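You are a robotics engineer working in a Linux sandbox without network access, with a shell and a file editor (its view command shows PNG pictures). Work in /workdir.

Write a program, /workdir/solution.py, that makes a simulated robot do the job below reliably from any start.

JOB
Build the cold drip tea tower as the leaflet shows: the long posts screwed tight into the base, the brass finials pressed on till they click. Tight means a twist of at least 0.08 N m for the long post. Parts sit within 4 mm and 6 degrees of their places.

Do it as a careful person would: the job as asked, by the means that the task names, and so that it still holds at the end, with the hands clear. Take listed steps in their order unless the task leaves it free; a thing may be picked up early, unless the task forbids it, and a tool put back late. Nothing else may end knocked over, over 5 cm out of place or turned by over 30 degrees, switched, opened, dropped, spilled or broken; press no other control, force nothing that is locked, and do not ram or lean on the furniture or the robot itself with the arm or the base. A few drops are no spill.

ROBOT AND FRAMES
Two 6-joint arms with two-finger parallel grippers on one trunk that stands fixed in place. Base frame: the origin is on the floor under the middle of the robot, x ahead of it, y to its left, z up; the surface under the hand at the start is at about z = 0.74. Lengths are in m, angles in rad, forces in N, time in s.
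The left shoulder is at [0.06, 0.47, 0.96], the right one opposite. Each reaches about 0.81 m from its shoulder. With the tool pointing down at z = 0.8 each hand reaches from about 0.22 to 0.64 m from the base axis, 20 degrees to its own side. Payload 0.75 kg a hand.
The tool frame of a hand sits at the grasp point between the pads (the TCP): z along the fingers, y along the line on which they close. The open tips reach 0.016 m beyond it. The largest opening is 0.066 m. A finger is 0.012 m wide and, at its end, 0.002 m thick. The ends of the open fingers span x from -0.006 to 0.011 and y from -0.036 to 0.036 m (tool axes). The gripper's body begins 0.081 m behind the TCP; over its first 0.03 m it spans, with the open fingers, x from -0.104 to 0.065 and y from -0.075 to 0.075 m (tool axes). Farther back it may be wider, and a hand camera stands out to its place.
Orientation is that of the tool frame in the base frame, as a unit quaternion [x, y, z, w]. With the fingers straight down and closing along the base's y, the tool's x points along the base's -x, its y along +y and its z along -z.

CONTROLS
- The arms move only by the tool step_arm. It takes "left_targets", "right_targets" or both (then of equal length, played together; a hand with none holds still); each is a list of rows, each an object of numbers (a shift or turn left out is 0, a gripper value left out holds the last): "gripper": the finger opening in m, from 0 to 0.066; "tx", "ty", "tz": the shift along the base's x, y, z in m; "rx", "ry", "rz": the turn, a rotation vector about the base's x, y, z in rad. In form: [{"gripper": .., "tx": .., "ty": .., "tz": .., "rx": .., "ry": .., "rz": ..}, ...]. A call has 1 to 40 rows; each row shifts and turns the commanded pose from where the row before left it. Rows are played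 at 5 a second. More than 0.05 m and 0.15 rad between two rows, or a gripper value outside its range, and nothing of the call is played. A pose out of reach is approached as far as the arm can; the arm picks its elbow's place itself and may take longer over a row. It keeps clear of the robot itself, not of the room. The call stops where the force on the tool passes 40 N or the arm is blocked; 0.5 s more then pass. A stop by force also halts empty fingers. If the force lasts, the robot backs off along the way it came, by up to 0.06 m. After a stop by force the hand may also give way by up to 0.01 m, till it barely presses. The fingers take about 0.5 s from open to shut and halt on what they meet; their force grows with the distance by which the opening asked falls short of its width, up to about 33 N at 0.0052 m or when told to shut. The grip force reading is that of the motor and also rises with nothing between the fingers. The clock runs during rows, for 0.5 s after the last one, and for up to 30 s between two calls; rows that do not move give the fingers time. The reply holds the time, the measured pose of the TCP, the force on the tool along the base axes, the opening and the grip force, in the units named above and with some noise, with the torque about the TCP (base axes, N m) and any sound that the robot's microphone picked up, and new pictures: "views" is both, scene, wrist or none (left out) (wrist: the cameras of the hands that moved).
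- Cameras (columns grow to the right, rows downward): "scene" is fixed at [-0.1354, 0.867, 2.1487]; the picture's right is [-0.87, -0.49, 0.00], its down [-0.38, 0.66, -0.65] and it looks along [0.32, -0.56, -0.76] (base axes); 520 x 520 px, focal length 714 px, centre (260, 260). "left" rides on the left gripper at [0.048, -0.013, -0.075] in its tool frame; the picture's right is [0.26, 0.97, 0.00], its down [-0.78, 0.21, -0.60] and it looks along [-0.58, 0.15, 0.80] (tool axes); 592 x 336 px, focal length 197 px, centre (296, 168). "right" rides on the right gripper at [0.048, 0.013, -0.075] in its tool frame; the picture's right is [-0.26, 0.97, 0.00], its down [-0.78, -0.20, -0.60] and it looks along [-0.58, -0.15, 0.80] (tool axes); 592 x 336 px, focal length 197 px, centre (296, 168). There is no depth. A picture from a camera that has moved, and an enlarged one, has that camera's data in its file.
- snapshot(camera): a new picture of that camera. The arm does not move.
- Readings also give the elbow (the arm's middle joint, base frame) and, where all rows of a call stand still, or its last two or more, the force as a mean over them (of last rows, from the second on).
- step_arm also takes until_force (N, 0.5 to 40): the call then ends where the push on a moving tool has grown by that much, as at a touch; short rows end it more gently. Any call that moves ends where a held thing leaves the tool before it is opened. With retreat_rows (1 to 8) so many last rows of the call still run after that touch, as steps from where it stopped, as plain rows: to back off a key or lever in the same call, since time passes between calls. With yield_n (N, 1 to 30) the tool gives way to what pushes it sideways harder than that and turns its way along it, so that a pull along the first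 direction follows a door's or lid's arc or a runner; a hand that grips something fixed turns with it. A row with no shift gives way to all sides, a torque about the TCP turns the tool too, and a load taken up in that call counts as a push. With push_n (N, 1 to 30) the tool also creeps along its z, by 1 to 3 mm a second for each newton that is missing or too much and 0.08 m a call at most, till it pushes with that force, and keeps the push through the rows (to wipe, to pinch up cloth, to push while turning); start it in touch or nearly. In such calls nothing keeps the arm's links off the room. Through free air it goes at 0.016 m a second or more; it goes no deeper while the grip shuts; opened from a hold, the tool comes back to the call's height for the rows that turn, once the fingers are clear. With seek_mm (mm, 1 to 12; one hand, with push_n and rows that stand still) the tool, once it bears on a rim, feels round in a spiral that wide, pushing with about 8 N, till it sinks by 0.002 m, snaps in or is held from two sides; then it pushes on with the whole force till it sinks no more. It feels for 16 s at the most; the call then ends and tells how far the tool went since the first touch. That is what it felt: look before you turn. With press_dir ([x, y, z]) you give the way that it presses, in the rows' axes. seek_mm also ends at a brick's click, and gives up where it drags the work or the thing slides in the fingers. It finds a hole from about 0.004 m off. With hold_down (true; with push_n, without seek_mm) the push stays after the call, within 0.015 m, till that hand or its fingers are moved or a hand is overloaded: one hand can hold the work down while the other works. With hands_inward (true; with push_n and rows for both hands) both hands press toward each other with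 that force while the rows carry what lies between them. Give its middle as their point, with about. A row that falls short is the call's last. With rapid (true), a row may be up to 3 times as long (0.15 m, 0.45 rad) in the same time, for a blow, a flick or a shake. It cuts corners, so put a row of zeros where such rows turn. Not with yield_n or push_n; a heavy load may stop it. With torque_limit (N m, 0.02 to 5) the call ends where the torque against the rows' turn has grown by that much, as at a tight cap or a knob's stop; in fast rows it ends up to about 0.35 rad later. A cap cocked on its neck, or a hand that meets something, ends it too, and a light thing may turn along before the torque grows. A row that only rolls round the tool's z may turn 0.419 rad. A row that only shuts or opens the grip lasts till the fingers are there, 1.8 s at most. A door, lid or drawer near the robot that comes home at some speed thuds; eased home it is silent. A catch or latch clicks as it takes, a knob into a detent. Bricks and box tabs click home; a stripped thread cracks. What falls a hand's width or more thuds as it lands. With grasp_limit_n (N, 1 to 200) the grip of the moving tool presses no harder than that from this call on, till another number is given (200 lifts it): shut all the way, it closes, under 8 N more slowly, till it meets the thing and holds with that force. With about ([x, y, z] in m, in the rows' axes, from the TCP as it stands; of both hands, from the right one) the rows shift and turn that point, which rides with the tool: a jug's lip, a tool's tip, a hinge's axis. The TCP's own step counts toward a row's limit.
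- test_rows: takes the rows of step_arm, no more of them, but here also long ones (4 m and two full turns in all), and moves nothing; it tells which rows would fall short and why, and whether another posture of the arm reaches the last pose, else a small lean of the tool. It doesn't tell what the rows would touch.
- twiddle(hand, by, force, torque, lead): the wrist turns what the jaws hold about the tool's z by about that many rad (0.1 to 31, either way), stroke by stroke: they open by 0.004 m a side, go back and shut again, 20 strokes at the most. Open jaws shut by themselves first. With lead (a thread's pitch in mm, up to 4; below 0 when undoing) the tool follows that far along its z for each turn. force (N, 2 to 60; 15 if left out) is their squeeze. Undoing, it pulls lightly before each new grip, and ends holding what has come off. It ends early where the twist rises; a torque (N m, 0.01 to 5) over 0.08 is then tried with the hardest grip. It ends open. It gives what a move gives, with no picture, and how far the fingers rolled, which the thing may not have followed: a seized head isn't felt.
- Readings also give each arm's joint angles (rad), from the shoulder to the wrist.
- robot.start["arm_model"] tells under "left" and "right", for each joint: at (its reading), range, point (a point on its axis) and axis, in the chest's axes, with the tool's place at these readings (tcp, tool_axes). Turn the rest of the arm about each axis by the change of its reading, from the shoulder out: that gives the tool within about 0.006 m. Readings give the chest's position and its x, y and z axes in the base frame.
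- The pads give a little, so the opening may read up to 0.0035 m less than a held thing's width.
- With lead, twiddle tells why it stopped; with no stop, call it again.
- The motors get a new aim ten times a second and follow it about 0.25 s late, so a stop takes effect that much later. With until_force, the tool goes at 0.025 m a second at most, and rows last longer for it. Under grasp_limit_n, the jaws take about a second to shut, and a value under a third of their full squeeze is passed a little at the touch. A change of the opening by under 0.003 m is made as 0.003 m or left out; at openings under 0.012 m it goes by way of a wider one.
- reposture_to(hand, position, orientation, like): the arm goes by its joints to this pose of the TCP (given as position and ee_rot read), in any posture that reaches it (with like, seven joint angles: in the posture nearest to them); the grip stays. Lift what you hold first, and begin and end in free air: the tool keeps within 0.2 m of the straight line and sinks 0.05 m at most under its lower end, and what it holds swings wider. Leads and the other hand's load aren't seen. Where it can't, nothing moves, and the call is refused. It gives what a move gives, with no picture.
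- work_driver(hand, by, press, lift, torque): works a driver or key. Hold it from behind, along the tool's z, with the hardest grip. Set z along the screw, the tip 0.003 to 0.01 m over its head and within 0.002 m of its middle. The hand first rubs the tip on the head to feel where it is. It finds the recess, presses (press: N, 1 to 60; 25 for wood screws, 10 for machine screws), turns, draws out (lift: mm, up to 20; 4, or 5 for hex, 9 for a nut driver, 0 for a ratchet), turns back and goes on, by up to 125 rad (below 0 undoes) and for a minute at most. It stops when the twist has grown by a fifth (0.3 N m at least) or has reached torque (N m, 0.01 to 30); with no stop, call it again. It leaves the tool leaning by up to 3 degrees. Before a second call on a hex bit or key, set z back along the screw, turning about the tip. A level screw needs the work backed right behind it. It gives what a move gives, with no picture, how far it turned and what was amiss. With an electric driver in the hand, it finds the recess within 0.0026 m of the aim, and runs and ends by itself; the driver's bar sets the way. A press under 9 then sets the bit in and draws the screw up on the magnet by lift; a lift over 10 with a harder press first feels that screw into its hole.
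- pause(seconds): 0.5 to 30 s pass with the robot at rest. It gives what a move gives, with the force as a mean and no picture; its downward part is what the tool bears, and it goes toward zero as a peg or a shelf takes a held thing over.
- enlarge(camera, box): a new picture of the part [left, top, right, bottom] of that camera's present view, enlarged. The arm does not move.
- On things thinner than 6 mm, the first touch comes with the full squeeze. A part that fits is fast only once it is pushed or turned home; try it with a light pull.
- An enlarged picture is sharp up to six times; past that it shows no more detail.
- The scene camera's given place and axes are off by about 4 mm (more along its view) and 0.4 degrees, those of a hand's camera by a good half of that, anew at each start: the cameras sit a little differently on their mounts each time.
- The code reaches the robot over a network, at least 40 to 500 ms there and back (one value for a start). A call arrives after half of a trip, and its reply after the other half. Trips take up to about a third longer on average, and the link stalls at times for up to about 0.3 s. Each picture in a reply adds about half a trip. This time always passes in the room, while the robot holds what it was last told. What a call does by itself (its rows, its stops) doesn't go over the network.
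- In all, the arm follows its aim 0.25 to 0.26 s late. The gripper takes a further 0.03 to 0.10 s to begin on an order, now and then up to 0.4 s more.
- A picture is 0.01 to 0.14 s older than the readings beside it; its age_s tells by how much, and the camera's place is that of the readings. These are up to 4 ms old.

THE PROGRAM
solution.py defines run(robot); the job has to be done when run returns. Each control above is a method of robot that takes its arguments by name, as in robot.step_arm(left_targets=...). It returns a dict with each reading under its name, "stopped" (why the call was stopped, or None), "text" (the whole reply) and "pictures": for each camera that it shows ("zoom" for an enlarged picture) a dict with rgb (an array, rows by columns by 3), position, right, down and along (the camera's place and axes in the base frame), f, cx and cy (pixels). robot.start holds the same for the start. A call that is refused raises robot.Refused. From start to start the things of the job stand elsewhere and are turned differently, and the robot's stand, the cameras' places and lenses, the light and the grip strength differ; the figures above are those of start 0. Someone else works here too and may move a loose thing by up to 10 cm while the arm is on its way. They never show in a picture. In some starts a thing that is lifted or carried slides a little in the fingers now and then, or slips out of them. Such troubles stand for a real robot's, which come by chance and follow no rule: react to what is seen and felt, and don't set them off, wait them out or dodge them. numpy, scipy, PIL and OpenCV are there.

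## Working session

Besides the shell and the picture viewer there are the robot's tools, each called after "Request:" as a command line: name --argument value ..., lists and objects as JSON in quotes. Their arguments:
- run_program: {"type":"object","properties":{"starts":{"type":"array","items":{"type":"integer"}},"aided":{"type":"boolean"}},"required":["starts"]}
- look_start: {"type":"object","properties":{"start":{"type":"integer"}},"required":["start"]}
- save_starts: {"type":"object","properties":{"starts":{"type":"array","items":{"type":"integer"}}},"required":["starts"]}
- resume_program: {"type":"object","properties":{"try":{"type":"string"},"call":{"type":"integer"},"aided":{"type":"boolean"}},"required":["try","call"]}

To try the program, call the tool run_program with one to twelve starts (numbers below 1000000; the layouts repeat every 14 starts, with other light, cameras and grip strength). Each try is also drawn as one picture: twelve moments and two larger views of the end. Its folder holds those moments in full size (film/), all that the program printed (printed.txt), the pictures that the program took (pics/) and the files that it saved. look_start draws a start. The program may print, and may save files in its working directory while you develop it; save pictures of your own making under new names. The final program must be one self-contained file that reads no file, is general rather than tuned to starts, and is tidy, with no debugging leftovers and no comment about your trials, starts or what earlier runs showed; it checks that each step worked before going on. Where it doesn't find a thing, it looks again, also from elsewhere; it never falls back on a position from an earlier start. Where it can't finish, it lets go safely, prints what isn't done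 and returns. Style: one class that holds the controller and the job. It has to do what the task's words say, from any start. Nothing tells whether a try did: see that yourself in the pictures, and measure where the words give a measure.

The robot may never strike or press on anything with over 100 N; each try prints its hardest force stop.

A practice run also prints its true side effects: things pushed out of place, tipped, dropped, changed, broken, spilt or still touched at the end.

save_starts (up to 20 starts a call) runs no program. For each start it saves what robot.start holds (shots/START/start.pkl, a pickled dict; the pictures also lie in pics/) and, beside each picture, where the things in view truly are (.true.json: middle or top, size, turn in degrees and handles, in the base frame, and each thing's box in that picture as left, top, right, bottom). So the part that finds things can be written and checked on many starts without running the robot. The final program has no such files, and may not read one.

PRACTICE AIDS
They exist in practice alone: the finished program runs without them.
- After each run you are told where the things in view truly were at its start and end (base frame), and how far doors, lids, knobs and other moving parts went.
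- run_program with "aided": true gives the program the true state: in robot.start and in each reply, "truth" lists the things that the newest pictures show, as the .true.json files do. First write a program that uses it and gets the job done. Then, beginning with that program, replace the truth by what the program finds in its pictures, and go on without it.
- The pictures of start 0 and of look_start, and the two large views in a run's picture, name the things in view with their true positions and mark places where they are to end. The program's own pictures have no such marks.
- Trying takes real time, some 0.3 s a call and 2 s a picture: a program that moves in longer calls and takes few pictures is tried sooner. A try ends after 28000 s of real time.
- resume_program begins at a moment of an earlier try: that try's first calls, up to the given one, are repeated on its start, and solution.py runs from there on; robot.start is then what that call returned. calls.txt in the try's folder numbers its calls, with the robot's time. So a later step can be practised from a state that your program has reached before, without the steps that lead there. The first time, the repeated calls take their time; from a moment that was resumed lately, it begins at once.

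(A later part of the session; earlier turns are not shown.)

Request:
run_program --starts '[6,0,1,5,4,10,12,13]' --aided true

```text
start 6: the program ran to its end; ended at 1865 s after 829 calls; force stops 0; side effects: none; picture: runs/025_start6/film.png
truly, at the start (base frame, m): ring shelf middle [0.52, 0.315, 0.767], turned -90.0 degrees; ring shelf middle [0.34, 0.215, 0.767], turned -90.0 degrees; short post middle [0.47, -0.14, 0.802], turned -90.0 degrees; short post middle [0.47, -0.21, 0.802], turned -90.0 degrees; short post middle [0.47, -0.28, 0.802], turned -90.0 degrees; tea flask middle [0.298, -0.155, 0.795], turned -57.0 degrees; leaf glass middle [0.479, -0.359, 0.786], turned 92.0 degrees; water globe middle [0.285, -0.414, 0.803], turned 63.0 degrees; globe lid middle [0.513, 0.175, 0.765], turned 132.0 degrees; long post middle [0.565, -0.14, 0.836], turned 90.0 degrees; brass finial middle [0.585, 0.163, 0.763], turned 53.0 degrees; long post middle [0.565, -0.21, 0.836], turned 90.0 degrees; brass finial middle [0.58, 0.115, 0.763], turned 90.0 degrees; long post middle [0.565, -0.28, 0.836], turned 90.0 degrees; brass finial middle [0.58, 0.055, 0.763], turned 90.0 degrees; wiper cage middle [0.47, -0.8, 0.775], turned -90.0 degrees
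truly, at the end (base frame, m): ring shelf middle [0.52, 0.315, 0.767], turned -90.0 degrees; ring shelf middle [0.34, 0.215, 0.767], turned -90.0 degrees; short post middle [0.47, -0.14, 0.802], turned -90.0 degrees; short post middle [0.47, -0.21, 0.802], turned -90.0 degrees; short post middle [0.47, -0.28, 0.802], turned -90.0 degrees; tea flask middle [0.298, -0.155, 0.795], turned -57.0 degrees; leaf glass middle [0.479, -0.359, 0.786], turned 92.0 degrees; water globe middle [0.285, -0.414, 0.803], turned 63.0 degrees; globe lid middle [0.513, 0.175, 0.765], turned 132.0 degrees; long post middle [0.501, 0.008, 0.838], turned 169.0 degrees; brass finial middle [0.585, 0.163, 0.763], turned 53.0 degrees; long post middle [0.565, -0.21, 0.836], turned 90.0 degrees; long post middle [0.406, 0.071, 0.838], turned 86.0 degrees; tower base middle [0.436, 0.012, 0.761], turned -94.0 degrees; drip tower board middle [0.435, 0.01, 0.765], turned -90.0 degrees; drip tower leaflet middle [0.774, -0.019, 0.873], turned -96.0 degrees
Setback: the post does not screw in.
Setback: the left arm finds no free way.
Setback: the post does not screw in.
Setback: the left arm finds no free way.
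Setback: the post does not screw in.
 s.nset>MAXSET: raise RuntimeError('too many setbacks')
                      ^^^^^^^^^^^^^^^^^^^^^^^^^^^^^^^^^^^^^^^
RuntimeError: too many setbacks

start 0: the program ran to its end; ended at 1862 s after 735 calls; force stops 0; side effects: none; picture: runs/025_start0/film.png
truly, at the start (base frame, m): ring shelf middle [0.52, 0.215, 0.767], turned -90.0 degrees; ring shelf middle [0.34, 0.115, 0.767], turned -90.0 degrees; short post middle [0.47, -0.24, 0.802], turned -90.0 degrees; short post middle [0.47, -0.31, 0.802], turned -90.0 degrees; short post middle [0.47, -0.38, 0.802], turned -90.0 degrees; tea flask middle [0.469, -0.464, 0.795], turned -35.0 degrees; leaf glass middle [0.328, -0.265, 0.786], turned -173.0 degrees; water globe middle [0.35, -0.44, 0.817], turned -90.0 degrees; globe lid middle [0.595, 0.084, 0.765], turned 177.0 degrees; long post middle [0.565, -0.24, 0.836], turned 90.0 degrees; brass finial middle [0.473, 0.082, 0.763], turned -36.0 degrees; long post middle [0.565, -0.31, 0.836], turned 90.0 degrees; brass finial middle [0.406, 0.268, 0.763], turned -88.0 degrees; long post middle [0.565, -0.38, 0.836], turned 90.0 degrees; brass finial middle [0.287, -0.035, 0.763], turned 145.0 degrees; tower base middle [0.435, -0.09, 0.761], turned -90.0 degrees
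truly, at the end (base frame, m): ring shelf middle [0.519, 0.216, 0.767], turned -90.0 degrees; ring shelf middle [0.339, 0.116, 0.767], turned -90.0 degrees; short post middle [0.469, -0.239, 0.802], turned -90.0 degrees; short post middle [0.469, -0.309, 0.802], turned -90.0 degrees; short post middle [0.469, -0.379, 0.802], turned -90.0 degrees; tea flask middle [0.468, -0.463, 0.795], turned -35.0 degrees; leaf glass middle [0.327, -0.264, 0.786], turned -173.0 degrees; water globe middle [0.349, -0.439, 0.817], turned -90.0 degrees; globe lid middle [0.594, 0.085, 0.765], turned 177.0 degrees; long post middle [0.564, -0.239, 0.836], turned 90.0 degrees; brass finial middle [0.472, 0.083, 0.763], turned -36.0 degrees; long post middle [0.494, -0.102, 0.838], turned 139.0 degrees; brass finial middle [0.405, 0.269, 0.763], turned -88.0 degrees; long post middle [0.564, -0.379, 0.836], turned 90.0 degrees; brass finial middle [0.286, -0.034, 0.763], turned 145.0 degrees; tower base middle [0.429, -0.094, 0.761], turned -97.0 degrees
Setback: the post does not screw in.
Setback: the post does not screw in.
Setback: the post does not screw in.
Setback: the post does not screw in.
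Setback: the post does not screw in.
 s.nset>MAXSET: raise RuntimeError('too many setbacks')
                      ^^^^^^^^^^^^^^^^^^^^^^^^^^^^^^^^^^^^^^^
RuntimeError: too many setbacks

start 1: the program did not end by itself; ended at 134 s after 63 calls; force stops 0; side effects: none; picture: runs/025_start1/film.png
truly, at the start (base frame, m): ring shelf middle [0.52, 0.315, 0.767], turned -90.0 degrees; ring shelf middle [0.34, 0.215, 0.767], turned -90.0 degrees; short post middle [0.47, -0.14, 0.802], turned -90.0 degrees; short post middle [0.47, -0.21, 0.802], turned -90.0 degrees; short post middle [0.47, -0.28, 0.802], turned -90.0 degrees; tea flask middle [0.32, -0.198, 0.795], turned 7.0 degrees; leaf glass middle [0.485, -0.367, 0.786], turned -18.0 degrees; water globe middle [0.35, -0.34, 0.817], turned -90.0 degrees; long post middle [0.565, -0.14, 0.836], turned 90.0 degrees; brass finial middle [0.456, 0.199, 0.763], turned 82.0 degrees; long post middle [0.565, -0.21, 0.836], turned 90.0 degrees; brass finial middle [0.406, 0.335, 0.763], turned 83.0 degrees; long post middle [0.565, -0.28, 0.836], turned 90.0 degrees; brass finial middle [0.514, 0.15, 0.763], turned -148.0 degrees; tower base middle [0.435, 0.01, 0.761], turned -90.0 degrees; drip tower board middle [0.435, 0.01, 0.765], turned -90.0 degrees
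truly, at the end (base frame, m): ring shelf middle [0.52, 0.315, 0.767], turned -90.0 degrees; ring shelf middle [0.34, 0.215, 0.767], turned -90.0 degrees; short post middle [0.47, -0.14, 0.802], turned -90.0 degrees; short post middle [0.47, -0.21, 0.802], turned -90.0 degrees; short post middle [0.47, -0.28, 0.802], turned -90.0 degrees; tea flask middle [0.32, -0.198, 0.795], turned 7.0 degrees; leaf glass middle [0.485, -0.367, 0.786], turned -18.0 degrees; water globe middle [0.35, -0.34, 0.817], turned -90.0 degrees; globe lid middle [0.298, 0.071, 0.765], turned 71.0 degrees; long post middle [0.565, -0.14, 0.836], turned 90.0 degrees; brass finial middle [0.456, 0.199, 0.763], turned 82.0 degrees; long post middle [0.565, -0.21, 0.836], turned 90.0 degrees; brass finial middle [0.406, 0.335, 0.763], turned 83.0 degrees; long post middle [0.565, -0.28, 0.836], turned 90.0 degrees; brass finial middle [0.514, 0.15, 0.763], turned -148.0 degrees

start 5: the program did not end by itself; ended at 158 s after 63 calls; force stops 0; side effects: none; picture: runs/025_start5/film.png
truly, at the start (base frame, m): ring shelf middle [0.57, 0.365, 0.767], turned -90.0 degrees; ring shelf middle [0.39, 0.265, 0.767], turned -90.0 degrees; short post middle [0.52, -0.09, 0.802], turned -90.0 degrees; short post middle [0.52, -0.16, 0.802], turned -90.0 degrees; short post middle [0.52, -0.23, 0.802], turned -90.0 degrees; tea flask middle [0.33, 0.047, 0.795], turned -110.0 degrees; leaf glass middle [0.514, -0.321, 0.786], turned -82.0 degrees; water globe middle [0.379, -0.169, 0.813], turned -97.0 degrees; globe lid middle [0.35, -0.067, 0.765], turned -142.0 degrees; long post middle [0.615, -0.09, 0.836], turned 90.0 degrees; brass finial middle [0.664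, 0.212, 0.763], turned 111.0 degrees; long post middle [0.615, -0.16, 0.836], turned 90.0 degrees; brass finial middle [0.502, 0.23, 0.763], turned 72.0 degrees; long post middle [0.615, -0.23, 0.836], turned 90.0 degrees; brass finial middle [0.574, 0.247, 0.763], turned -56.0 degrees; tower base middle [0.485, 0.06, 0.761], turned -90.0 degrees
truly, at the end (base frame, m): ring shelf middle [0.57, 0.365, 0.767], turned -90.0 degrees; ring shelf middle [0.39, 0.265, 0.767], turned -90.0 degrees; short post middle [0.52, -0.09, 0.802], turned -90.0 degrees; short post middle [0.52, -0.16, 0.802], turned -90.0 degrees; short post middle [0.52, -0.23, 0.802], turned -90.0 degrees; tea flask middle [0.33, 0.047, 0.795], turned -110.0 degrees; leaf glass middle [0.514, -0.321, 0.786], turned -82.0 degrees; water globe middle [0.379, -0.169, 0.813], turned -97.0 degrees; globe lid middle [0.35, -0.067, 0.765], turned -142.0 degrees; long post middle [0.615, -0.09, 0.836], turned 90.0 degrees; brass finial middle [0.664, 0.212, 0.763], turned 111.0 degrees; long post middle [0.615, -0.16, 0.836], turned 90.0 degrees; brass finial middle [0.502, 0.23, 0.763], turned 72.0 degrees; long post middle [0.615, -0.23, 0.836], turned 90.0 degrees; brass finial middle [0.574, 0.247, 0.763], turned -56.0 degrees

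start 4: the program ran to its end; ended at 1975 s after 791 calls; force stops 0; side effects: none; picture: runs/025_start4/film.png
truly, at the start (base frame, m): ring shelf middle [0.57, 0.215, 0.767], turned -90.0 degrees; ring shelf middle [0.39, 0.115, 0.767], turned -90.0 degrees; short post middle [0.52, -0.24, 0.802], turned -90.0 degrees; short post middle [0.52, -0.31, 0.802], turned -90.0 degrees; short post middle [0.52, -0.38, 0.802], turned -90.0 degrees; tea flask middle [0.335, -0.141, 0.795], turned 163.0 degrees; leaf glass middle [0.44, -0.354, 0.786], turned 24.0 degrees; water globe middle [0.328, -0.466, 0.813], turned 81.0 degrees; globe lid middle [0.538, 0.078, 0.765], turned -56.0 degrees; long post middle [0.615, -0.24, 0.836], turned 90.0 degrees; brass finial middle [0.656, 0.104, 0.763], turned -57.0 degrees; long post middle [0.615, -0.31, 0.836], turned 90.0 degrees; brass finial middle [0.359, -0.019, 0.763], turned 45.0 degrees; long post middle [0.615, -0.38, 0.836], turned 90.0 degrees; brass finial middle [0.656, -0.34, 0.763], turned 95.0 degrees; tower base middle [0.485, -0.09, 0.761], turned -90.0 degrees
truly, at the end (base frame, m): ring shelf middle [0.57, 0.215, 0.767], turned -90.0 degrees; ring shelf middle [0.39, 0.115, 0.767], turned -90.0 degrees; short post middle [0.52, -0.24, 0.802], turned -90.0 degrees; short post middle [0.52, -0.31, 0.802], turned -90.0 degrees; tea flask middle [0.335, -0.141, 0.795], turned 163.0 degrees; leaf glass middle [0.44, -0.354, 0.786], turned 24.0 degrees; water globe middle [0.328, -0.466, 0.813], turned 81.0 degrees; globe lid middle [0.538, 0.078, 0.765], turned -56.0 degrees; long post middle [0.424, 0.003, 0.838], turned 120.0 degrees; brass finial middle [0.656, 0.104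, 0.763], turned -57.0 degrees; long post middle [0.615, -0.31, 0.836], turned 90.0 degrees; brass finial middle [0.359, -0.019, 0.763], turned 45.0 degrees; long post middle [0.515, -0.067, 0.838], turned 85.0 degrees; brass finial middle [0.656, -0.34, 0.763], turned 95.0 degrees; drip tower board middle [0.485, -0.09, 0.765], turned -90.0 degrees; tower base middle [0.449, -0.058, 0.761], turned -98.0 degrees
Setback: the right arm finds no free way.
Setback: the post does not screw in.
Setback: the post is not to be seen.
Setback: the post does not screw in.
Setback: the post is not to be seen.
 s.nset>MAXSET: raise RuntimeError('too many setbacks')
                      ^^^^^^^^^^^^^^^^^^^^^^^^^^^^^^^^^^^^^^^
RuntimeError: too many setbacks

start 10: the program did not end by itself; ended at 137 s after 64 calls; force stops 0; side effects: none; picture: runs/025_start10/film.png
truly, at the start (base frame, m): ring shelf middle [0.52, 0.215, 0.767], turned -90.0 degrees; ring shelf middle [0.34, 0.115, 0.767], turned -90.0 degrees; short post middle [0.47, -0.24, 0.802], turned -90.0 degrees; short post middle [0.47, -0.31, 0.802], turned -90.0 degrees; short post middle [0.47, -0.38, 0.802], turned -90.0 degrees; tea flask middle [0.33, -0.24, 0.795], turned -90.0 degrees; leaf glass middle [0.534, -0.491, 0.786], turned 83.0 degrees; water globe middle [0.347, -0.352, 0.813], turned 107.0 degrees; globe lid middle [0.277, -0.158, 0.765], turned -95.0 degrees; long post middle [0.565, -0.24, 0.836], turned 90.0 degrees; brass finial middle [0.384, 0.264, 0.763], turned 22.0 degrees; long post middle [0.565, -0.31, 0.836], turned 90.0 degrees; brass finial middle [0.463, 0.086, 0.763], turned -17.0 degrees; long post middle [0.565, -0.38, 0.836], turned 90.0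 degrees; brass finial middle [0.505, 0.089, 0.763], turned 6.0 degrees; tower base middle [0.435, -0.09, 0.761], turned -90.0 degrees
truly, at the end (base frame, m): ring shelf middle [0.52, 0.215, 0.767], turned -90.0 degrees; ring shelf middle [0.34, 0.115, 0.767], turned -90.0 degrees; short post middle [0.47, -0.24, 0.802], turned -90.0 degrees; short post middle [0.47, -0.31, 0.802], turned -90.0 degrees; short post middle [0.47, -0.38, 0.802], turned -90.0 degrees; tea flask middle [0.33, -0.24, 0.795], turned -90.0 degrees; leaf glass middle [0.534, -0.491, 0.786], turned 83.0 degrees; water globe middle [0.347, -0.352, 0.813], turned 107.0 degrees; globe lid middle [0.277, -0.158, 0.765], turned -95.0 degrees; long post middle [0.565, -0.24, 0.836], turned 90.0 degrees; brass finial middle [0.384, 0.264, 0.763], turned 22.0 degrees; long post middle [0.565, -0.31, 0.836], turned 90.0 degrees; brass finial middle [0.463, 0.086, 0.763], turned -17.0 degrees; long post middle [0.565, -0.38, 0.836], turned 90.0 degrees; brass finial middle [0.505, 0.089, 0.763], turned 6.0 degrees

start 12: the program ran to its end; ended at 2472 s after 1180 calls; force stops 0; side effects: none; picture: runs/025_start12/film.png
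truly, at the start (base frame, m): ring shelf middle [0.57, 0.365, 0.767], turned -90.0 degrees; ring shelf middle [0.39, 0.265, 0.767], turned -90.0 degrees; short post middle [0.52, -0.09, 0.802], turned -90.0 degrees; short post middle [0.52, -0.16, 0.802], turned -90.0 degrees; short post middle [0.52, -0.23, 0.802], turned -90.0 degrees; tea flask middle [0.48, -0.365, 0.793], turned -138.0 degrees; leaf glass middle [0.395, -0.222, 0.786], turned 52.0 degrees; water globe middle [0.605, -0.317, 0.813], turned -85.0 degrees; globe lid middle [0.309, 0.021, 0.765], turned 110.0 degrees; long post middle [0.615, -0.09, 0.836], turned 90.0 degrees; brass finial middle [0.665, 0.208, 0.763], turned 23.0 degrees; long post middle [0.615, -0.16, 0.836], turned 90.0 degrees; brass finial middle [0.566, 0.19, 0.763], turned 99.0 degrees; long post middle [0.615, -0.23, 0.836], turned 90.0 degrees; brass finial middle [0.504, 0.248, 0.763], turned -64.0 degrees; wiper cage middle [0.52, -0.75, 0.775], turned -90.0 degrees
truly, at the end (base frame, m): ring shelf middle [0.479, 0.056, 0.993], turned -91.0 degrees; ring shelf middle [0.478, 0.056, 0.898], turned 150.0 degrees; short post middle [0.445, -0.001, 0.956], turned -81.0 degrees; short post middle [0.446, 0.114, 0.956], turned -96.0 degrees; tea flask middle [0.479, 0.057, 0.813], turned 74.0 degrees; leaf glass middle [0.48, 0.057, 0.909], turned 1.0 degrees; water globe middle [0.604, -0.317, 0.813], turned -85.0 degrees; globe lid middle [0.308, 0.021, 0.765], turned 110.0 degrees; long post middle [0.446, 0.114, 0.838], turned 125.0 degrees; brass finial middle [0.545, 0.056, 1.011], turned 14.0 degrees; long post middle [0.544, 0.056, 0.838], turned 159.0 degrees; brass finial middle [0.445, -0.001, 1.011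], turned 95.0 degrees; long post middle [0.445, 0.0, 0.838], turned 164.0 degrees; brass finial middle [0.446, 0.114, 1.011], turned -78.0 degrees; drip tower board middle [0.484, 0.06, 0.765], turned -90.0 degrees; tower base middle [0.478, 0.057, 0.761], turned -91.0 degrees
Setback: the globe is not where it was.
Setback: the globe is not where it was.
Setback: the globe is not where it was.
Setback: the globe is not where it was.
Setback: the globe is not where it was.
 s.nset>MAXSET: raise RuntimeError('too many setbacks')
                      ^^^^^^^^^^^^^^^^^^^^^^^^^^^^^^^^^^^^^^^
RuntimeError: too many setbacks

start 13: the program did not end by itself; ended at 137 s after 63 calls; force stops 0; side effects: none; picture: runs/025_start13/film.png
truly, at the start (base frame, m): ring shelf middle [0.52, 0.315, 0.767], turned -90.0 degrees; ring shelf middle [0.34, 0.215, 0.767], turned -90.0 degrees; short post middle [0.47, -0.14, 0.802], turned -90.0 degrees; short post middle [0.47, -0.21, 0.802], turned -90.0 degrees; short post middle [0.47, -0.28, 0.802], turned -90.0 degrees; tea flask middle [0.29, -0.184, 0.795], turned 18.0 degrees; leaf glass middle [0.641, -0.351, 0.781], turned -121.0 degrees; water globe middle [0.448, -0.391, 0.813], turned -139.0 degrees; globe lid middle [0.497, 0.181, 0.765], turned -90.0 degrees; long post middle [0.565, -0.14, 0.836], turned 90.0 degrees; brass finial middle [0.618, 0.183, 0.763], turned -7.0 degrees; long post middle [0.565, -0.21, 0.836], turned 90.0 degrees; brass finial middle [0.58, 0.115, 0.763], turned 90.0 degrees; long post middle [0.565, -0.28, 0.836], turned 90.0 degrees; brass finial middle [0.324, -0.023, 0.763], turned -136.0 degrees; tower base middle [0.435, 0.01, 0.761], turned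 -90.0 degrees
truly, at the end (base frame, m): ring shelf middle [0.52, 0.315, 0.767], turned -90.0 degrees; ring shelf middle [0.34, 0.215, 0.767], turned -90.0 degrees; short post middle [0.47, -0.14, 0.802], turned -90.0 degrees; short post middle [0.47, -0.21, 0.802], turned -90.0 degrees; short post middle [0.47, -0.28, 0.802], turned -90.0 degrees; tea flask middle [0.29, -0.184, 0.795], turned 18.0 degrees; leaf glass middle [0.641, -0.351, 0.781], turned -121.0 degrees; water globe middle [0.448, -0.391, 0.813], turned -139.0 degrees; globe lid middle [0.497, 0.181, 0.765], turned -90.0 degrees; long post middle [0.565, -0.14, 0.836], turned 90.0 degrees; brass finial middle [0.618, 0.183, 0.763], turned -7.0 degrees; long post middle [0.565, -0.21, 0.836], turned 90.0 degrees; brass finial middle [0.58, 0.115, 0.763], turned 90.0 degrees; long post middle [0.565, -0.28, 0.836], turned 90.0 degrees; brass finial middle [0.324, -0.023, 0.763], turned -136.0 degrees
```

```bash
cd /workdir; head -12 /tmp/mon.txt; tail -3 /tmp/mon.txt; cat runs/025_start1/printed.txt | tail -3; grep -h "pad " runs/025_start*/log.txt; for k in 6 0; do echo == $k; sed -n '/pad 15/,$p' runs/025_start$k/log.txt | grep -v "^  \[" | cut -c1-150 | sed 's/long post//' | head -34; done
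```

```text
14:47:03 312 1.56 2
14:48:03 310 0.57 2
14:49:03 2687 0.45 34
14:50:03 2803 0.20 34
14:59:19 3189 23.14 23
15:00:19 3339 12.92 18
15:01:19 2778 5.87 18
15:02:19 2769 2.69 18
15:03:19 2773 1.24 18
15:04:19 2776 0.45 18
15:05:19 2792 0.16 18
15:06:19 2793 0.10 18
15:54:20 946 0.09 6
15:55:20 354 0.08 3
15:56:20 331 0.11 3
      pad -9 off 7.6 y 0.2 tilt 0.48 w 17.6 ff 9.8
      pad -6 off 5.0 y 0.6 tilt 0.47 w 17.6 ff 9.5
      pad -3 off 3.0 y -0.3 tilt 0.48 w 17.6 ff 10.0
      pad 3 off -6.9 y 0.1 tilt 0.48 w 16.2 ff 10.1
      pad 7 off -7.0 y -0.1 tilt 0.48 w 16.2 ff 9.3
      pad 11 off -10.9 y -0.6 tilt 0.47 w 14.0 ff 10.1
      pad 15 off -11.8 y -0.7 tilt 0.47 w 14.0 ff 9.8
      pad -9 off 8.4 y -0.1 tilt 0.55 w 18.0 ff 9.9
      pad -6 off 6.8 y 0.9 tilt 0.57 w 18.0 ff 9.9
      pad -3 off 3.6 y 1.6 tilt 0.56 w 18.0 ff 9.6
      pad 3 off -1.2 y 1.5 tilt 0.56 w 17.5 ff 9.8
      pad 7 off -6.8 y 2.2 tilt 0.56 w 15.1 ff 9.8
      pad 11 off -9.8 y 2.3 tilt 0.56 w 14.2 ff 9.3
      pad 15 off -12.2 y 1.8 tilt 0.55 w 13.0 ff 9.7
      pad -9 off 7.0 y 0.6 tilt 0.47 w 17.6 ff 10.6
      pad -6 off 9.2 y -1.4 tilt 0.47 w 17.8 ff 10.9
      pad -3 off 1.2 y -1.0 tilt 0.48 w 17.6 ff 11.2
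      pad 3 off -1.3 y -2.4 tilt 0.47 w 17.6 ff 11.4
      pad 7 off -8.4 y -2.1 tilt 0.47 w 13.9 ff 10.6
      pad 11 off -9.2 y -1.2 tilt 0.47 w 13.9 ff 10.3
      pad 15 off -12.5 y 0.6 tilt 0.47 w 13.9 ff 10.0
      pad -9 off 8.2 y 0.1 tilt 0.55 w 17.8 ff 10.6
      pad -6 off 5.2 y 0.3 tilt 0.56 w 17.8 ff 11.2
      pad -3 off 1.4 y 0.1 tilt 0.56 w 17.8 ff 11.4
      pad 3 off -2.3 y 0.2 tilt 0.56 w 17.4 ff 10.8
      pad 7 off -7.6 y 0.5 tilt 0.56 w 15.5 ff 11.3
      pad 11 off -12.1 y 1.0 tilt 0.56 w 13.7 ff 11.0
      pad 15 off -17.4 y 0.7 tilt 0.56 w 12.2 ff 11.5
== 6
      pad 15 off -17.4 y 0.7 tilt 0.56 w 12.2 ff 11.5
      stroke 1.75 left 0.00 off 1.4 y -0.9 tilt 0.56 w 17.8 ff 10.7 Tz 0.06 F [-2.8  0.4 -0.6] holder [ 0.8  0.9 18.4]
   143 t301  91 0.99 [ 1.7  4.7 -0.6 -1.4 -6.4] F [-2.6  2.8  0.1] w34.8
      stroke 1.75 left 0.00 off 3.4 y -0.9 tilt 0.55 w 17.8 ff 11.1 Tz 0.04 F [-3.9  3.2 -0.7] holder [ 1.3  1.8 18. ]
   149 t315  85 1.00 [ 3.5  4.4 -0.8 -1.3 -5.3] F [0.2 0.8 0.1] w34.8
      stroke 1.75 left 0.01 off 2.2 y -0.7 tilt 0.55 w 17.8 ff 10.4 Tz 0.11 F [-2.7  2.4 -1. ] holder [ 1.3  0.5 18.9]
   155 t327  89 1.00 [ 5.2  4.1 -0.8 -1.3 -5.1] F [-2.3  2.9 -0.4] w34.8
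      stroke 1.75 left 0.01 off 2.2 y -1.0 tilt 0.55 w 17.8 ff 10.4 Tz 0.06 F [-4.3  4.7  0.8] holder [ 1.1  0.  19.5]
   161 t340  89 1.00 [ 7.   3.7 -0.6 -1.4 -4.4] F [ 0.6  0.3 -0.5] w34.8
      stroke 1.75 left 0.00 off 2.1 y -0.8 tilt 0.56 w 17.8 ff 11.5 Tz 0.07 F [-3.6  2.9  0.5] holder [ 0.5 -0.2 18.2]
   167 t353  91 1.00 [ 8.7  3.5 -1.1 -1.3 -5.5] F [-1.9  1.7 -0.2] w34.8
      stroke 1.75 left 0.01 off 2.6 y -0.9 tilt 0.55 w 17.8 ff 10.9 Tz 0.04 F [-3.5  2.1 -0.4] holder [ 1.6 -0.2 18.3]
   172 t364  82 1.00 [10.4  3.2 -1.1 -1.1 -3.2] F [ 1.5 -2.8  0.4] w34.8
      stroke 1.75 left 0.00 off 0.4 y -0.9 tilt 0.56 w 17.4 ff 11.1 Tz 0.07 F [-4.   2.3  0.2] holder [ 0.7  0.8 19.5]
   178 t376  88 0.99 [12.2  2.9 -1.1 -1.4 -5.6] F [ 1.1 -2.1 -0.3] w34.4
      stroke 1.75 left -0.00 off 1.2 y -0.7 tilt 0.55 w 17.4 ff 11.3 Tz 0.02 F [-3.5  1.7 -0.3] holder [ 1.3  1.6 18.4]
   184 t389  84 1.00 [13.9  2.6 -1.5 -0.9  1.2] F [-2.2  2.  -0.5] w34.4
      stroke 1.75 left 0.01 off 1.7 y -1.4 tilt 0.56 w 17.8 ff 11.0 Tz -0.01 F [-3.9  4.4 -0.1] holder [ 0.6 -1.1 20.9]
   190 t402  89 1.00 [15.7  2.2 -1.5 -1.   0.5] F [ 0.3 -1.7 -0.8] w34.8
      stroke 1.75 left 0.00 off 0.9 y -1.0 tilt 0.56 w 17.8 ff 11.0 Tz 0.07 F [-2.3  1.5  0. ] holder [ 0.3 -0.6 19.4]
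   196 t415  89 1.00 [17.4  1.9 -1.  -0.8 -2.1] F [ 2.4 -3.2 -0.4] w34.8
      stroke 1.75 left 0.00 off 1.3 y -0.5 tilt 0.56 w 17.8 ff 10.8 Tz 0.08 F [-3.7  2.8  0.1] holder [ 1.  -0.3 18.4]
   202 t428  91 1.00 [19.2  1.7 -1.6 -0.8 -2.6] F [-2.5  5.   0.5] w34.8
      stroke 1.75 left 0.01 off 4.1 y -1.4 tilt 0.55 w 17.8 ff 10.4 Tz 0.03 F [-2.9  2.2 -0.4] holder [-0.9 -1.3 18.8]
   208 t440  89 1.00 [20.9  1.5 -1.5 -0.8 -3.2] F [-3.   2.9 -1.5] w34.8
      stroke 1.75 left 1.69 off 4.6 y -0.5 tilt 0.54 w 17.8 ff 7.6 Tz -0.06 F [-1.7  1.9  1.5] holder [-0.6  0.2  0.9]
   214 t446  84 1.00 [21.   1.5 -1.2 -0.6  0.2] F [ 2.5 -1.9  1. ] w34.8
      stroke 1.75 left 0.01 off 2.7 y -0.5 tilt 0.55 w 17.8 ff 11.3 Tz 0.05 F [-3.8  2.8 -1. ] holder [-0.4 -0.1  0.2]
   220 t459  89 1.00 [22.7  1.1 -1.5 -0.2  6.3] F [ 1.2 -1.  -0.7] w34.8
      stroke 1.75 left 0.01 off 2.0 y -1.0 tilt 0.56 w 17.8 ff 11.3 Tz 0.06 F [-2.8  1.5  0.3] holder [ 0.9 -0.1 -0.1]
   226 t470  91 0.99 [24.4  0.8 -1.6 -0.3  3.6] F [-2.1  2.9 -0.7] w34.8
      stroke 1.75 left 0.00 off 3.2 y -0.8 tilt 0.55 w 17.8 ff 10.8 Tz 0.05 F [-3.6  3.   0.1] holder [ 0.  -1.1  0.7]
   232 t482  85 1.00 [26.2  0.6 -1.1 -1.1 12.1] F [ 2.7 -3.2 -0.2] w34.8
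      stroke 1.75 left 0.01 off 0.5 y -0.4 tilt 0.56 w 17.8 ff 10.6 Tz 0.08 F [-3.4  2.5  0.6] holder [ 0.1  0.  -0.7]
== 0
      pad 15 off -11.8 y -0.7 tilt 0.47 w 14.0 ff 9.8
      stroke 2.79 left -0.01 off 0.7 y -0.4 tilt 0.48 w 17.6 ff 10.1 Tz 0.08 F [-2.5 -4.7  0.1] holder [ 1.5 -1.1 15.6]
   145 t300  93 0.99 [ 2.8  4.7 -2.3  1.3 -2.8] F [ 2.7  1.7 -0.2] w34.9
      stroke 2.79 left 0.00 off 1.6 y -1.0 tilt 0.48 w 17.6 ff 10.1 Tz 0.05 F [-3.9 -5.1 -1. ] holder [ 0.9 -1.1 16.5]
   151 t317  91 0.99 [ 5.6  4.2 -2.3  1.3 -2.4] F [2.9 0.7 0.4] w34.6
      stroke 2.79 left 0.00 off 2.2 y -0.9 tilt 0.47 w 17.6 ff 9.8 Tz 0.01 F [-3.6 -4.7  1. ] holder [ 1.5  0.3 16.6]
   157 t332  91 0.99 [ 8.4  3.8 -2.7  1.4 -1. ] F [ 0.2 -0.9 -0.6] w34.9
      stroke 2.79 left -0.00 off 0.9 y -0.5 tilt 0.48 w 18.0 ff 9.8 Tz 0.07 F [-5.2 -4.8  1.1] holder [ 1.4 -1.2 15.3]
   163 t347  93 0.99 [11.2  3.4 -2.8  1.1 -6. ] F [-1.1 -0.6  0.5] w34.9
      stroke 2.79 left 0.00 off 2.1 y 0.4 tilt 0.47 w 17.6 ff 10.1 Tz 0.07 F [-3.1 -3.6  0.2] holder [ 0.5 -0.5 16.4]
   169 t363  93 0.99 [ 14.    3.3  -3.3   0.4 -18.5] F [-3.9 -2.6  0.7] w34.6
      stroke 2.79 left 0.00 off 4.1 y -0.4 tilt 0.47 w 18.0 ff 9.9 Tz 0.08 F [-3.4 -4.3  0. ] holder [ 1.9 -0.5 15.4]
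   175 t378  89 0.99 [ 16.8   2.9  -4.   -0.  -28.4] F [-1.5 -1.7  0.3] w34.9
      stroke 2.79 left 0.00 off 1.8 y -1.3 tilt 0.48 w 17.6 ff 9.9 Tz 0.05 F [-3.2 -4.1 -0.2] holder [ 1.1 -0.6 17.3]
   181 t393  91 1.00 [ 19.5   2.6  -4.1   0.2 -28.4] F [1.8 1.1 0. ] w34.6
      stroke 2.79 left 0.01 off 2.6 y -0.7 tilt 0.47 w 18.0 ff 9.9 Tz 0.07 F [-1.6 -3.3  0.1] holder [ 1.4  0.  16.6]
   187 t408  91 1.00 [ 22.3   2.1  -4.   -0.1 -29.5] F [-0.5 -1.   0.1] w34.9
      stroke 2.79 left 0.00 off 1.6 y -1.1 tilt 0.48 w 17.6 ff 9.4 Tz 0.03 F [-2.5 -4.   0.3] holder [ 0.7 -0.4 15.4]
   192 t422  91 1.00 [ 25.1   1.8  -4.4  -0.3 -30.7] F [-4.3 -2.  -0.8] w34.6
      stroke 2.79 left 0.01 off 2.4 y -0.2 tilt 0.47 w 18.0 ff 9.8 Tz 0.02 F [-2.6 -3.3  0.2] holder [ 0.7 -0.1 16.3]
   198 t438  91 0.98 [ 27.9   1.3  -4.6  -0.5 -36.9] F [-0.4 -0.1  0. ] w35.3
      stroke 2.79 left -0.01 off -7.5 y -0.9 tilt 0.48 w 14.8 ff 9.4 Tz 0.08 F [-0.9 -4.1  0.2] holder [-0.4  0.  16. ]
   204 t453  91 0.98 [ 30.7   1.1  -4.7  -0.4 -38.8] F [-3.7 -2.7  0.1] w34.6
      stroke 2.79 left 0.00 off 1.2 y -0.8 tilt 0.48 w 18.0 ff 10.3 Tz 0.07 F [-1.8 -1.5  0.2] holder [ 0.4  0.6 17.4]
   210 t469  89 1.00 [ 33.5   1.2  -5.2  -0.6 -38.7] F [ 0.6  0.7 -0.2] w34.9
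      stroke 2.79 left -0.00 off -0.6 y -0.6 tilt 0.48 w 17.6 ff 10.3 Tz 0.09 F [-1.8 -4.1  1.5] holder [ 0.5  0.  15.8]
   216 t486  91 0.95 [ 36.3   1.2  -5.   -1.1 -41.8] F [ 1.8  0.3 -0.2] w34.9
      stroke 2.79 left 0.01 off 3.0 y -1.0 tilt 0.47 w 18.0 ff 9.8 Tz 0.09 F [-1.9 -2.4 -1. ] holder [ 0.5  0.  17.1]
   222 t501  89 0.99 [ 39.1   1.2  -5.3  -0.8 -42.6] F [ 0.1 -0.3 -0.3] w34.9
      stroke 2.79 left -0.01 off -1.7 y -0.8 tilt 0.48 w 17.6 ff 9.7 Tz 0.09 F [-2.8 -3.7  0.2] holder [-0.3 -0.1 17.3]
!! SETBACK 229 t521  the post does not screw in
   247 t549  100 0.98 [  0.    0.7  -5.4  -0.8 -39.5] F [-3.6 -2.6 -1.5] w34.9
      stroke 3.14 left 1.49 off 2.8 y -1.1 tilt 0.47 w 18.0 ff 9.5 Tz 0.02 F [0.5 0.  3.3] holder [-1.5  1.1  1.5]
   253 t562  94 0.95 [  1.7   0.8  -5.2  -0.6 -40.1] F [ 5.9  3.3 -0.3] w34.9
```

```bash
cd /workdir; grep -ih "sound\|click\|crack\|thud\|heard" runs/025_start*/log.txt | cut -c1-200 | head; for k in 6 4; do echo == $k; grep -A1 "SETBACK\|CKPT\|plan\|retrace\|truth  base" runs/025_start$k/log.txt | grep -v "^--" | cut -c1-140 | sed 's/long post//' | head -42; done
```

```text
  [919 step_arm] None ['heard: snap']
  [988 step_arm] None ['heard: snap']
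  [1057 step_arm] None ['heard: snap']
== 6
CKPT 63 prepared cpu 79 wall 690 t 136.2
== plan  : long post [ 565.3 -142.1  756.6] right cost 0.6 tilt 0.72>0.72 cpu 17.1 t136 final
   68 t174  141 0.96 [ 0.8  0.1  0.7 -0.  -0.5 -0.1] F [ 1.8  1.4 -0.5] w35.2
   truth  base [([0.434, 0.011, 0.761], -90.0, 0, [0.75, 0.772])] est mid [434.3   8.3 762.1] z0 751.1 lean [0.1 0.2]
CKPT 253  True cpu 104 wall 1233 t 521.6
== plan  : long post [ 564.9 -282.   756.5] right cost 0.4 tilt 0.64>0.64 cpu 5.7 t522 final
   258 t540  140 0.92 [ 0.8  1.6  0.7  2.   0.7 -0.2] F [ 3.   0.5 -0.1] w35.2
!! SETBACK 422 t909  the post does not screw in
!! SETBACK 431 t926  the left arm finds no free way
   449 t963  97 0.99 [ 0.   0.8 -3.1  1.8  7.2] F [ 1.5 -0.4  0.9] w35.5
!! SETBACK 545 t1209  the post does not screw in
!! SETBACK 554 t1226  the left arm finds no free way
   572 t1259  92 1.00 [ 0.   0.8 -1.5  0.5  1.7] F [-0.4  1.8  0.1] w35.5
!! SETBACK 685 t1540  the post does not screw in
   703 t1569  92 1.00 [ 0.   0.9 -1.1  0.  -1.1] F [-0.3 -0.3 -0.1] w36.3
!! SETBACK 829 t1865  the post does not screw in
Traceback (most recent call last):
CKPT 829 fail t 1864.9
== 4
CKPT 64 prepared cpu 78 wall 712 t 160.2
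== plan  : long post [ 609.4 -382.9  756.7] right cost 0.4 tilt 0.56>0.56 cpu 16.1 t160 final
   69 t193  140 0.86 [-1.3  0.6  1.5  0.1 -1.   0. ] F [2.1 0.5 0.5] w35.0
!! SETBACK 100 t257  the right arm finds no free way
   120 t295  91 0.98 [ 0.   4.7 -0.3  0.1  5.8] F [-2.5 -2.5 -0.5] w34.3
   truth  base [([0.48, -0.099, 0.761], -98.0, 0, [0.75, 0.772])] est mid [ 475.6 -101.3  759.1] z0 748.1 lean [1.1 0.5]
CKPT 245  True cpu 105 wall 1283 t 592.9
== plan  : long post [ 610.  -243.2  756.6] right cost 0.4 tilt 0.80>0.80 cpu 4.5 t593 final
   250 t609  134 0.96 [-1.2  2.7 -1.5 -1.4 -0.   0.2] F [-0.6 -0.5 -1.3] w34.8
   retrace [('base', 251, np.float64(0.38)), ('', 8, np.float64(0.25))] [-2.5  8.   0. ]
   412 t987  80 1.00 [  33.8    1.2  -12.5   -4.3 -108.3] F [-0.6  0.9  0.1] w34.5
   retrace [('base', 250, np.float64(0.38)), ('', 6, np.float64(0.67))] [ -2.5   6.5 -22.7]
   430 t1034  79 0.99 [  39.6    1.2  -15.8    0.5 -115.8] F [ 1.9 -2.7 -0.3] w35.0
!! SETBACK 437 t1055  the post does not screw in
   455 t1091  98 0.99 [   0.     1.1  -17.9    5.2 -111.3] F [-0.2  0.3  0.8] w34.3
!! SETBACK 500 t1206  the post is not to be seen
   520 t1246  91 0.99 [   0.     1.1  -20.2    8.3 -105.2] F [-0.6  1.7 -1.6] w34.3
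!! SETBACK 633 t1557  the post does not screw in
   651 t1595  98 0.99 [   0.     1.2  -30.6   21.9 -126.4] F [ 1.  -0.5  0.1] w35.0
!! SETBACK 663 t1628  the post is not to be seen
   683 t1671  93 0.99 [   0.     1.2  -33.4   26.1 -132.3] F [-0.5  0.5  0.1] w35.2
!! SETBACK 791 t1975  the post does not screw in
Traceback (most recent call last):
CKPT 791 fail t 1975.2
```

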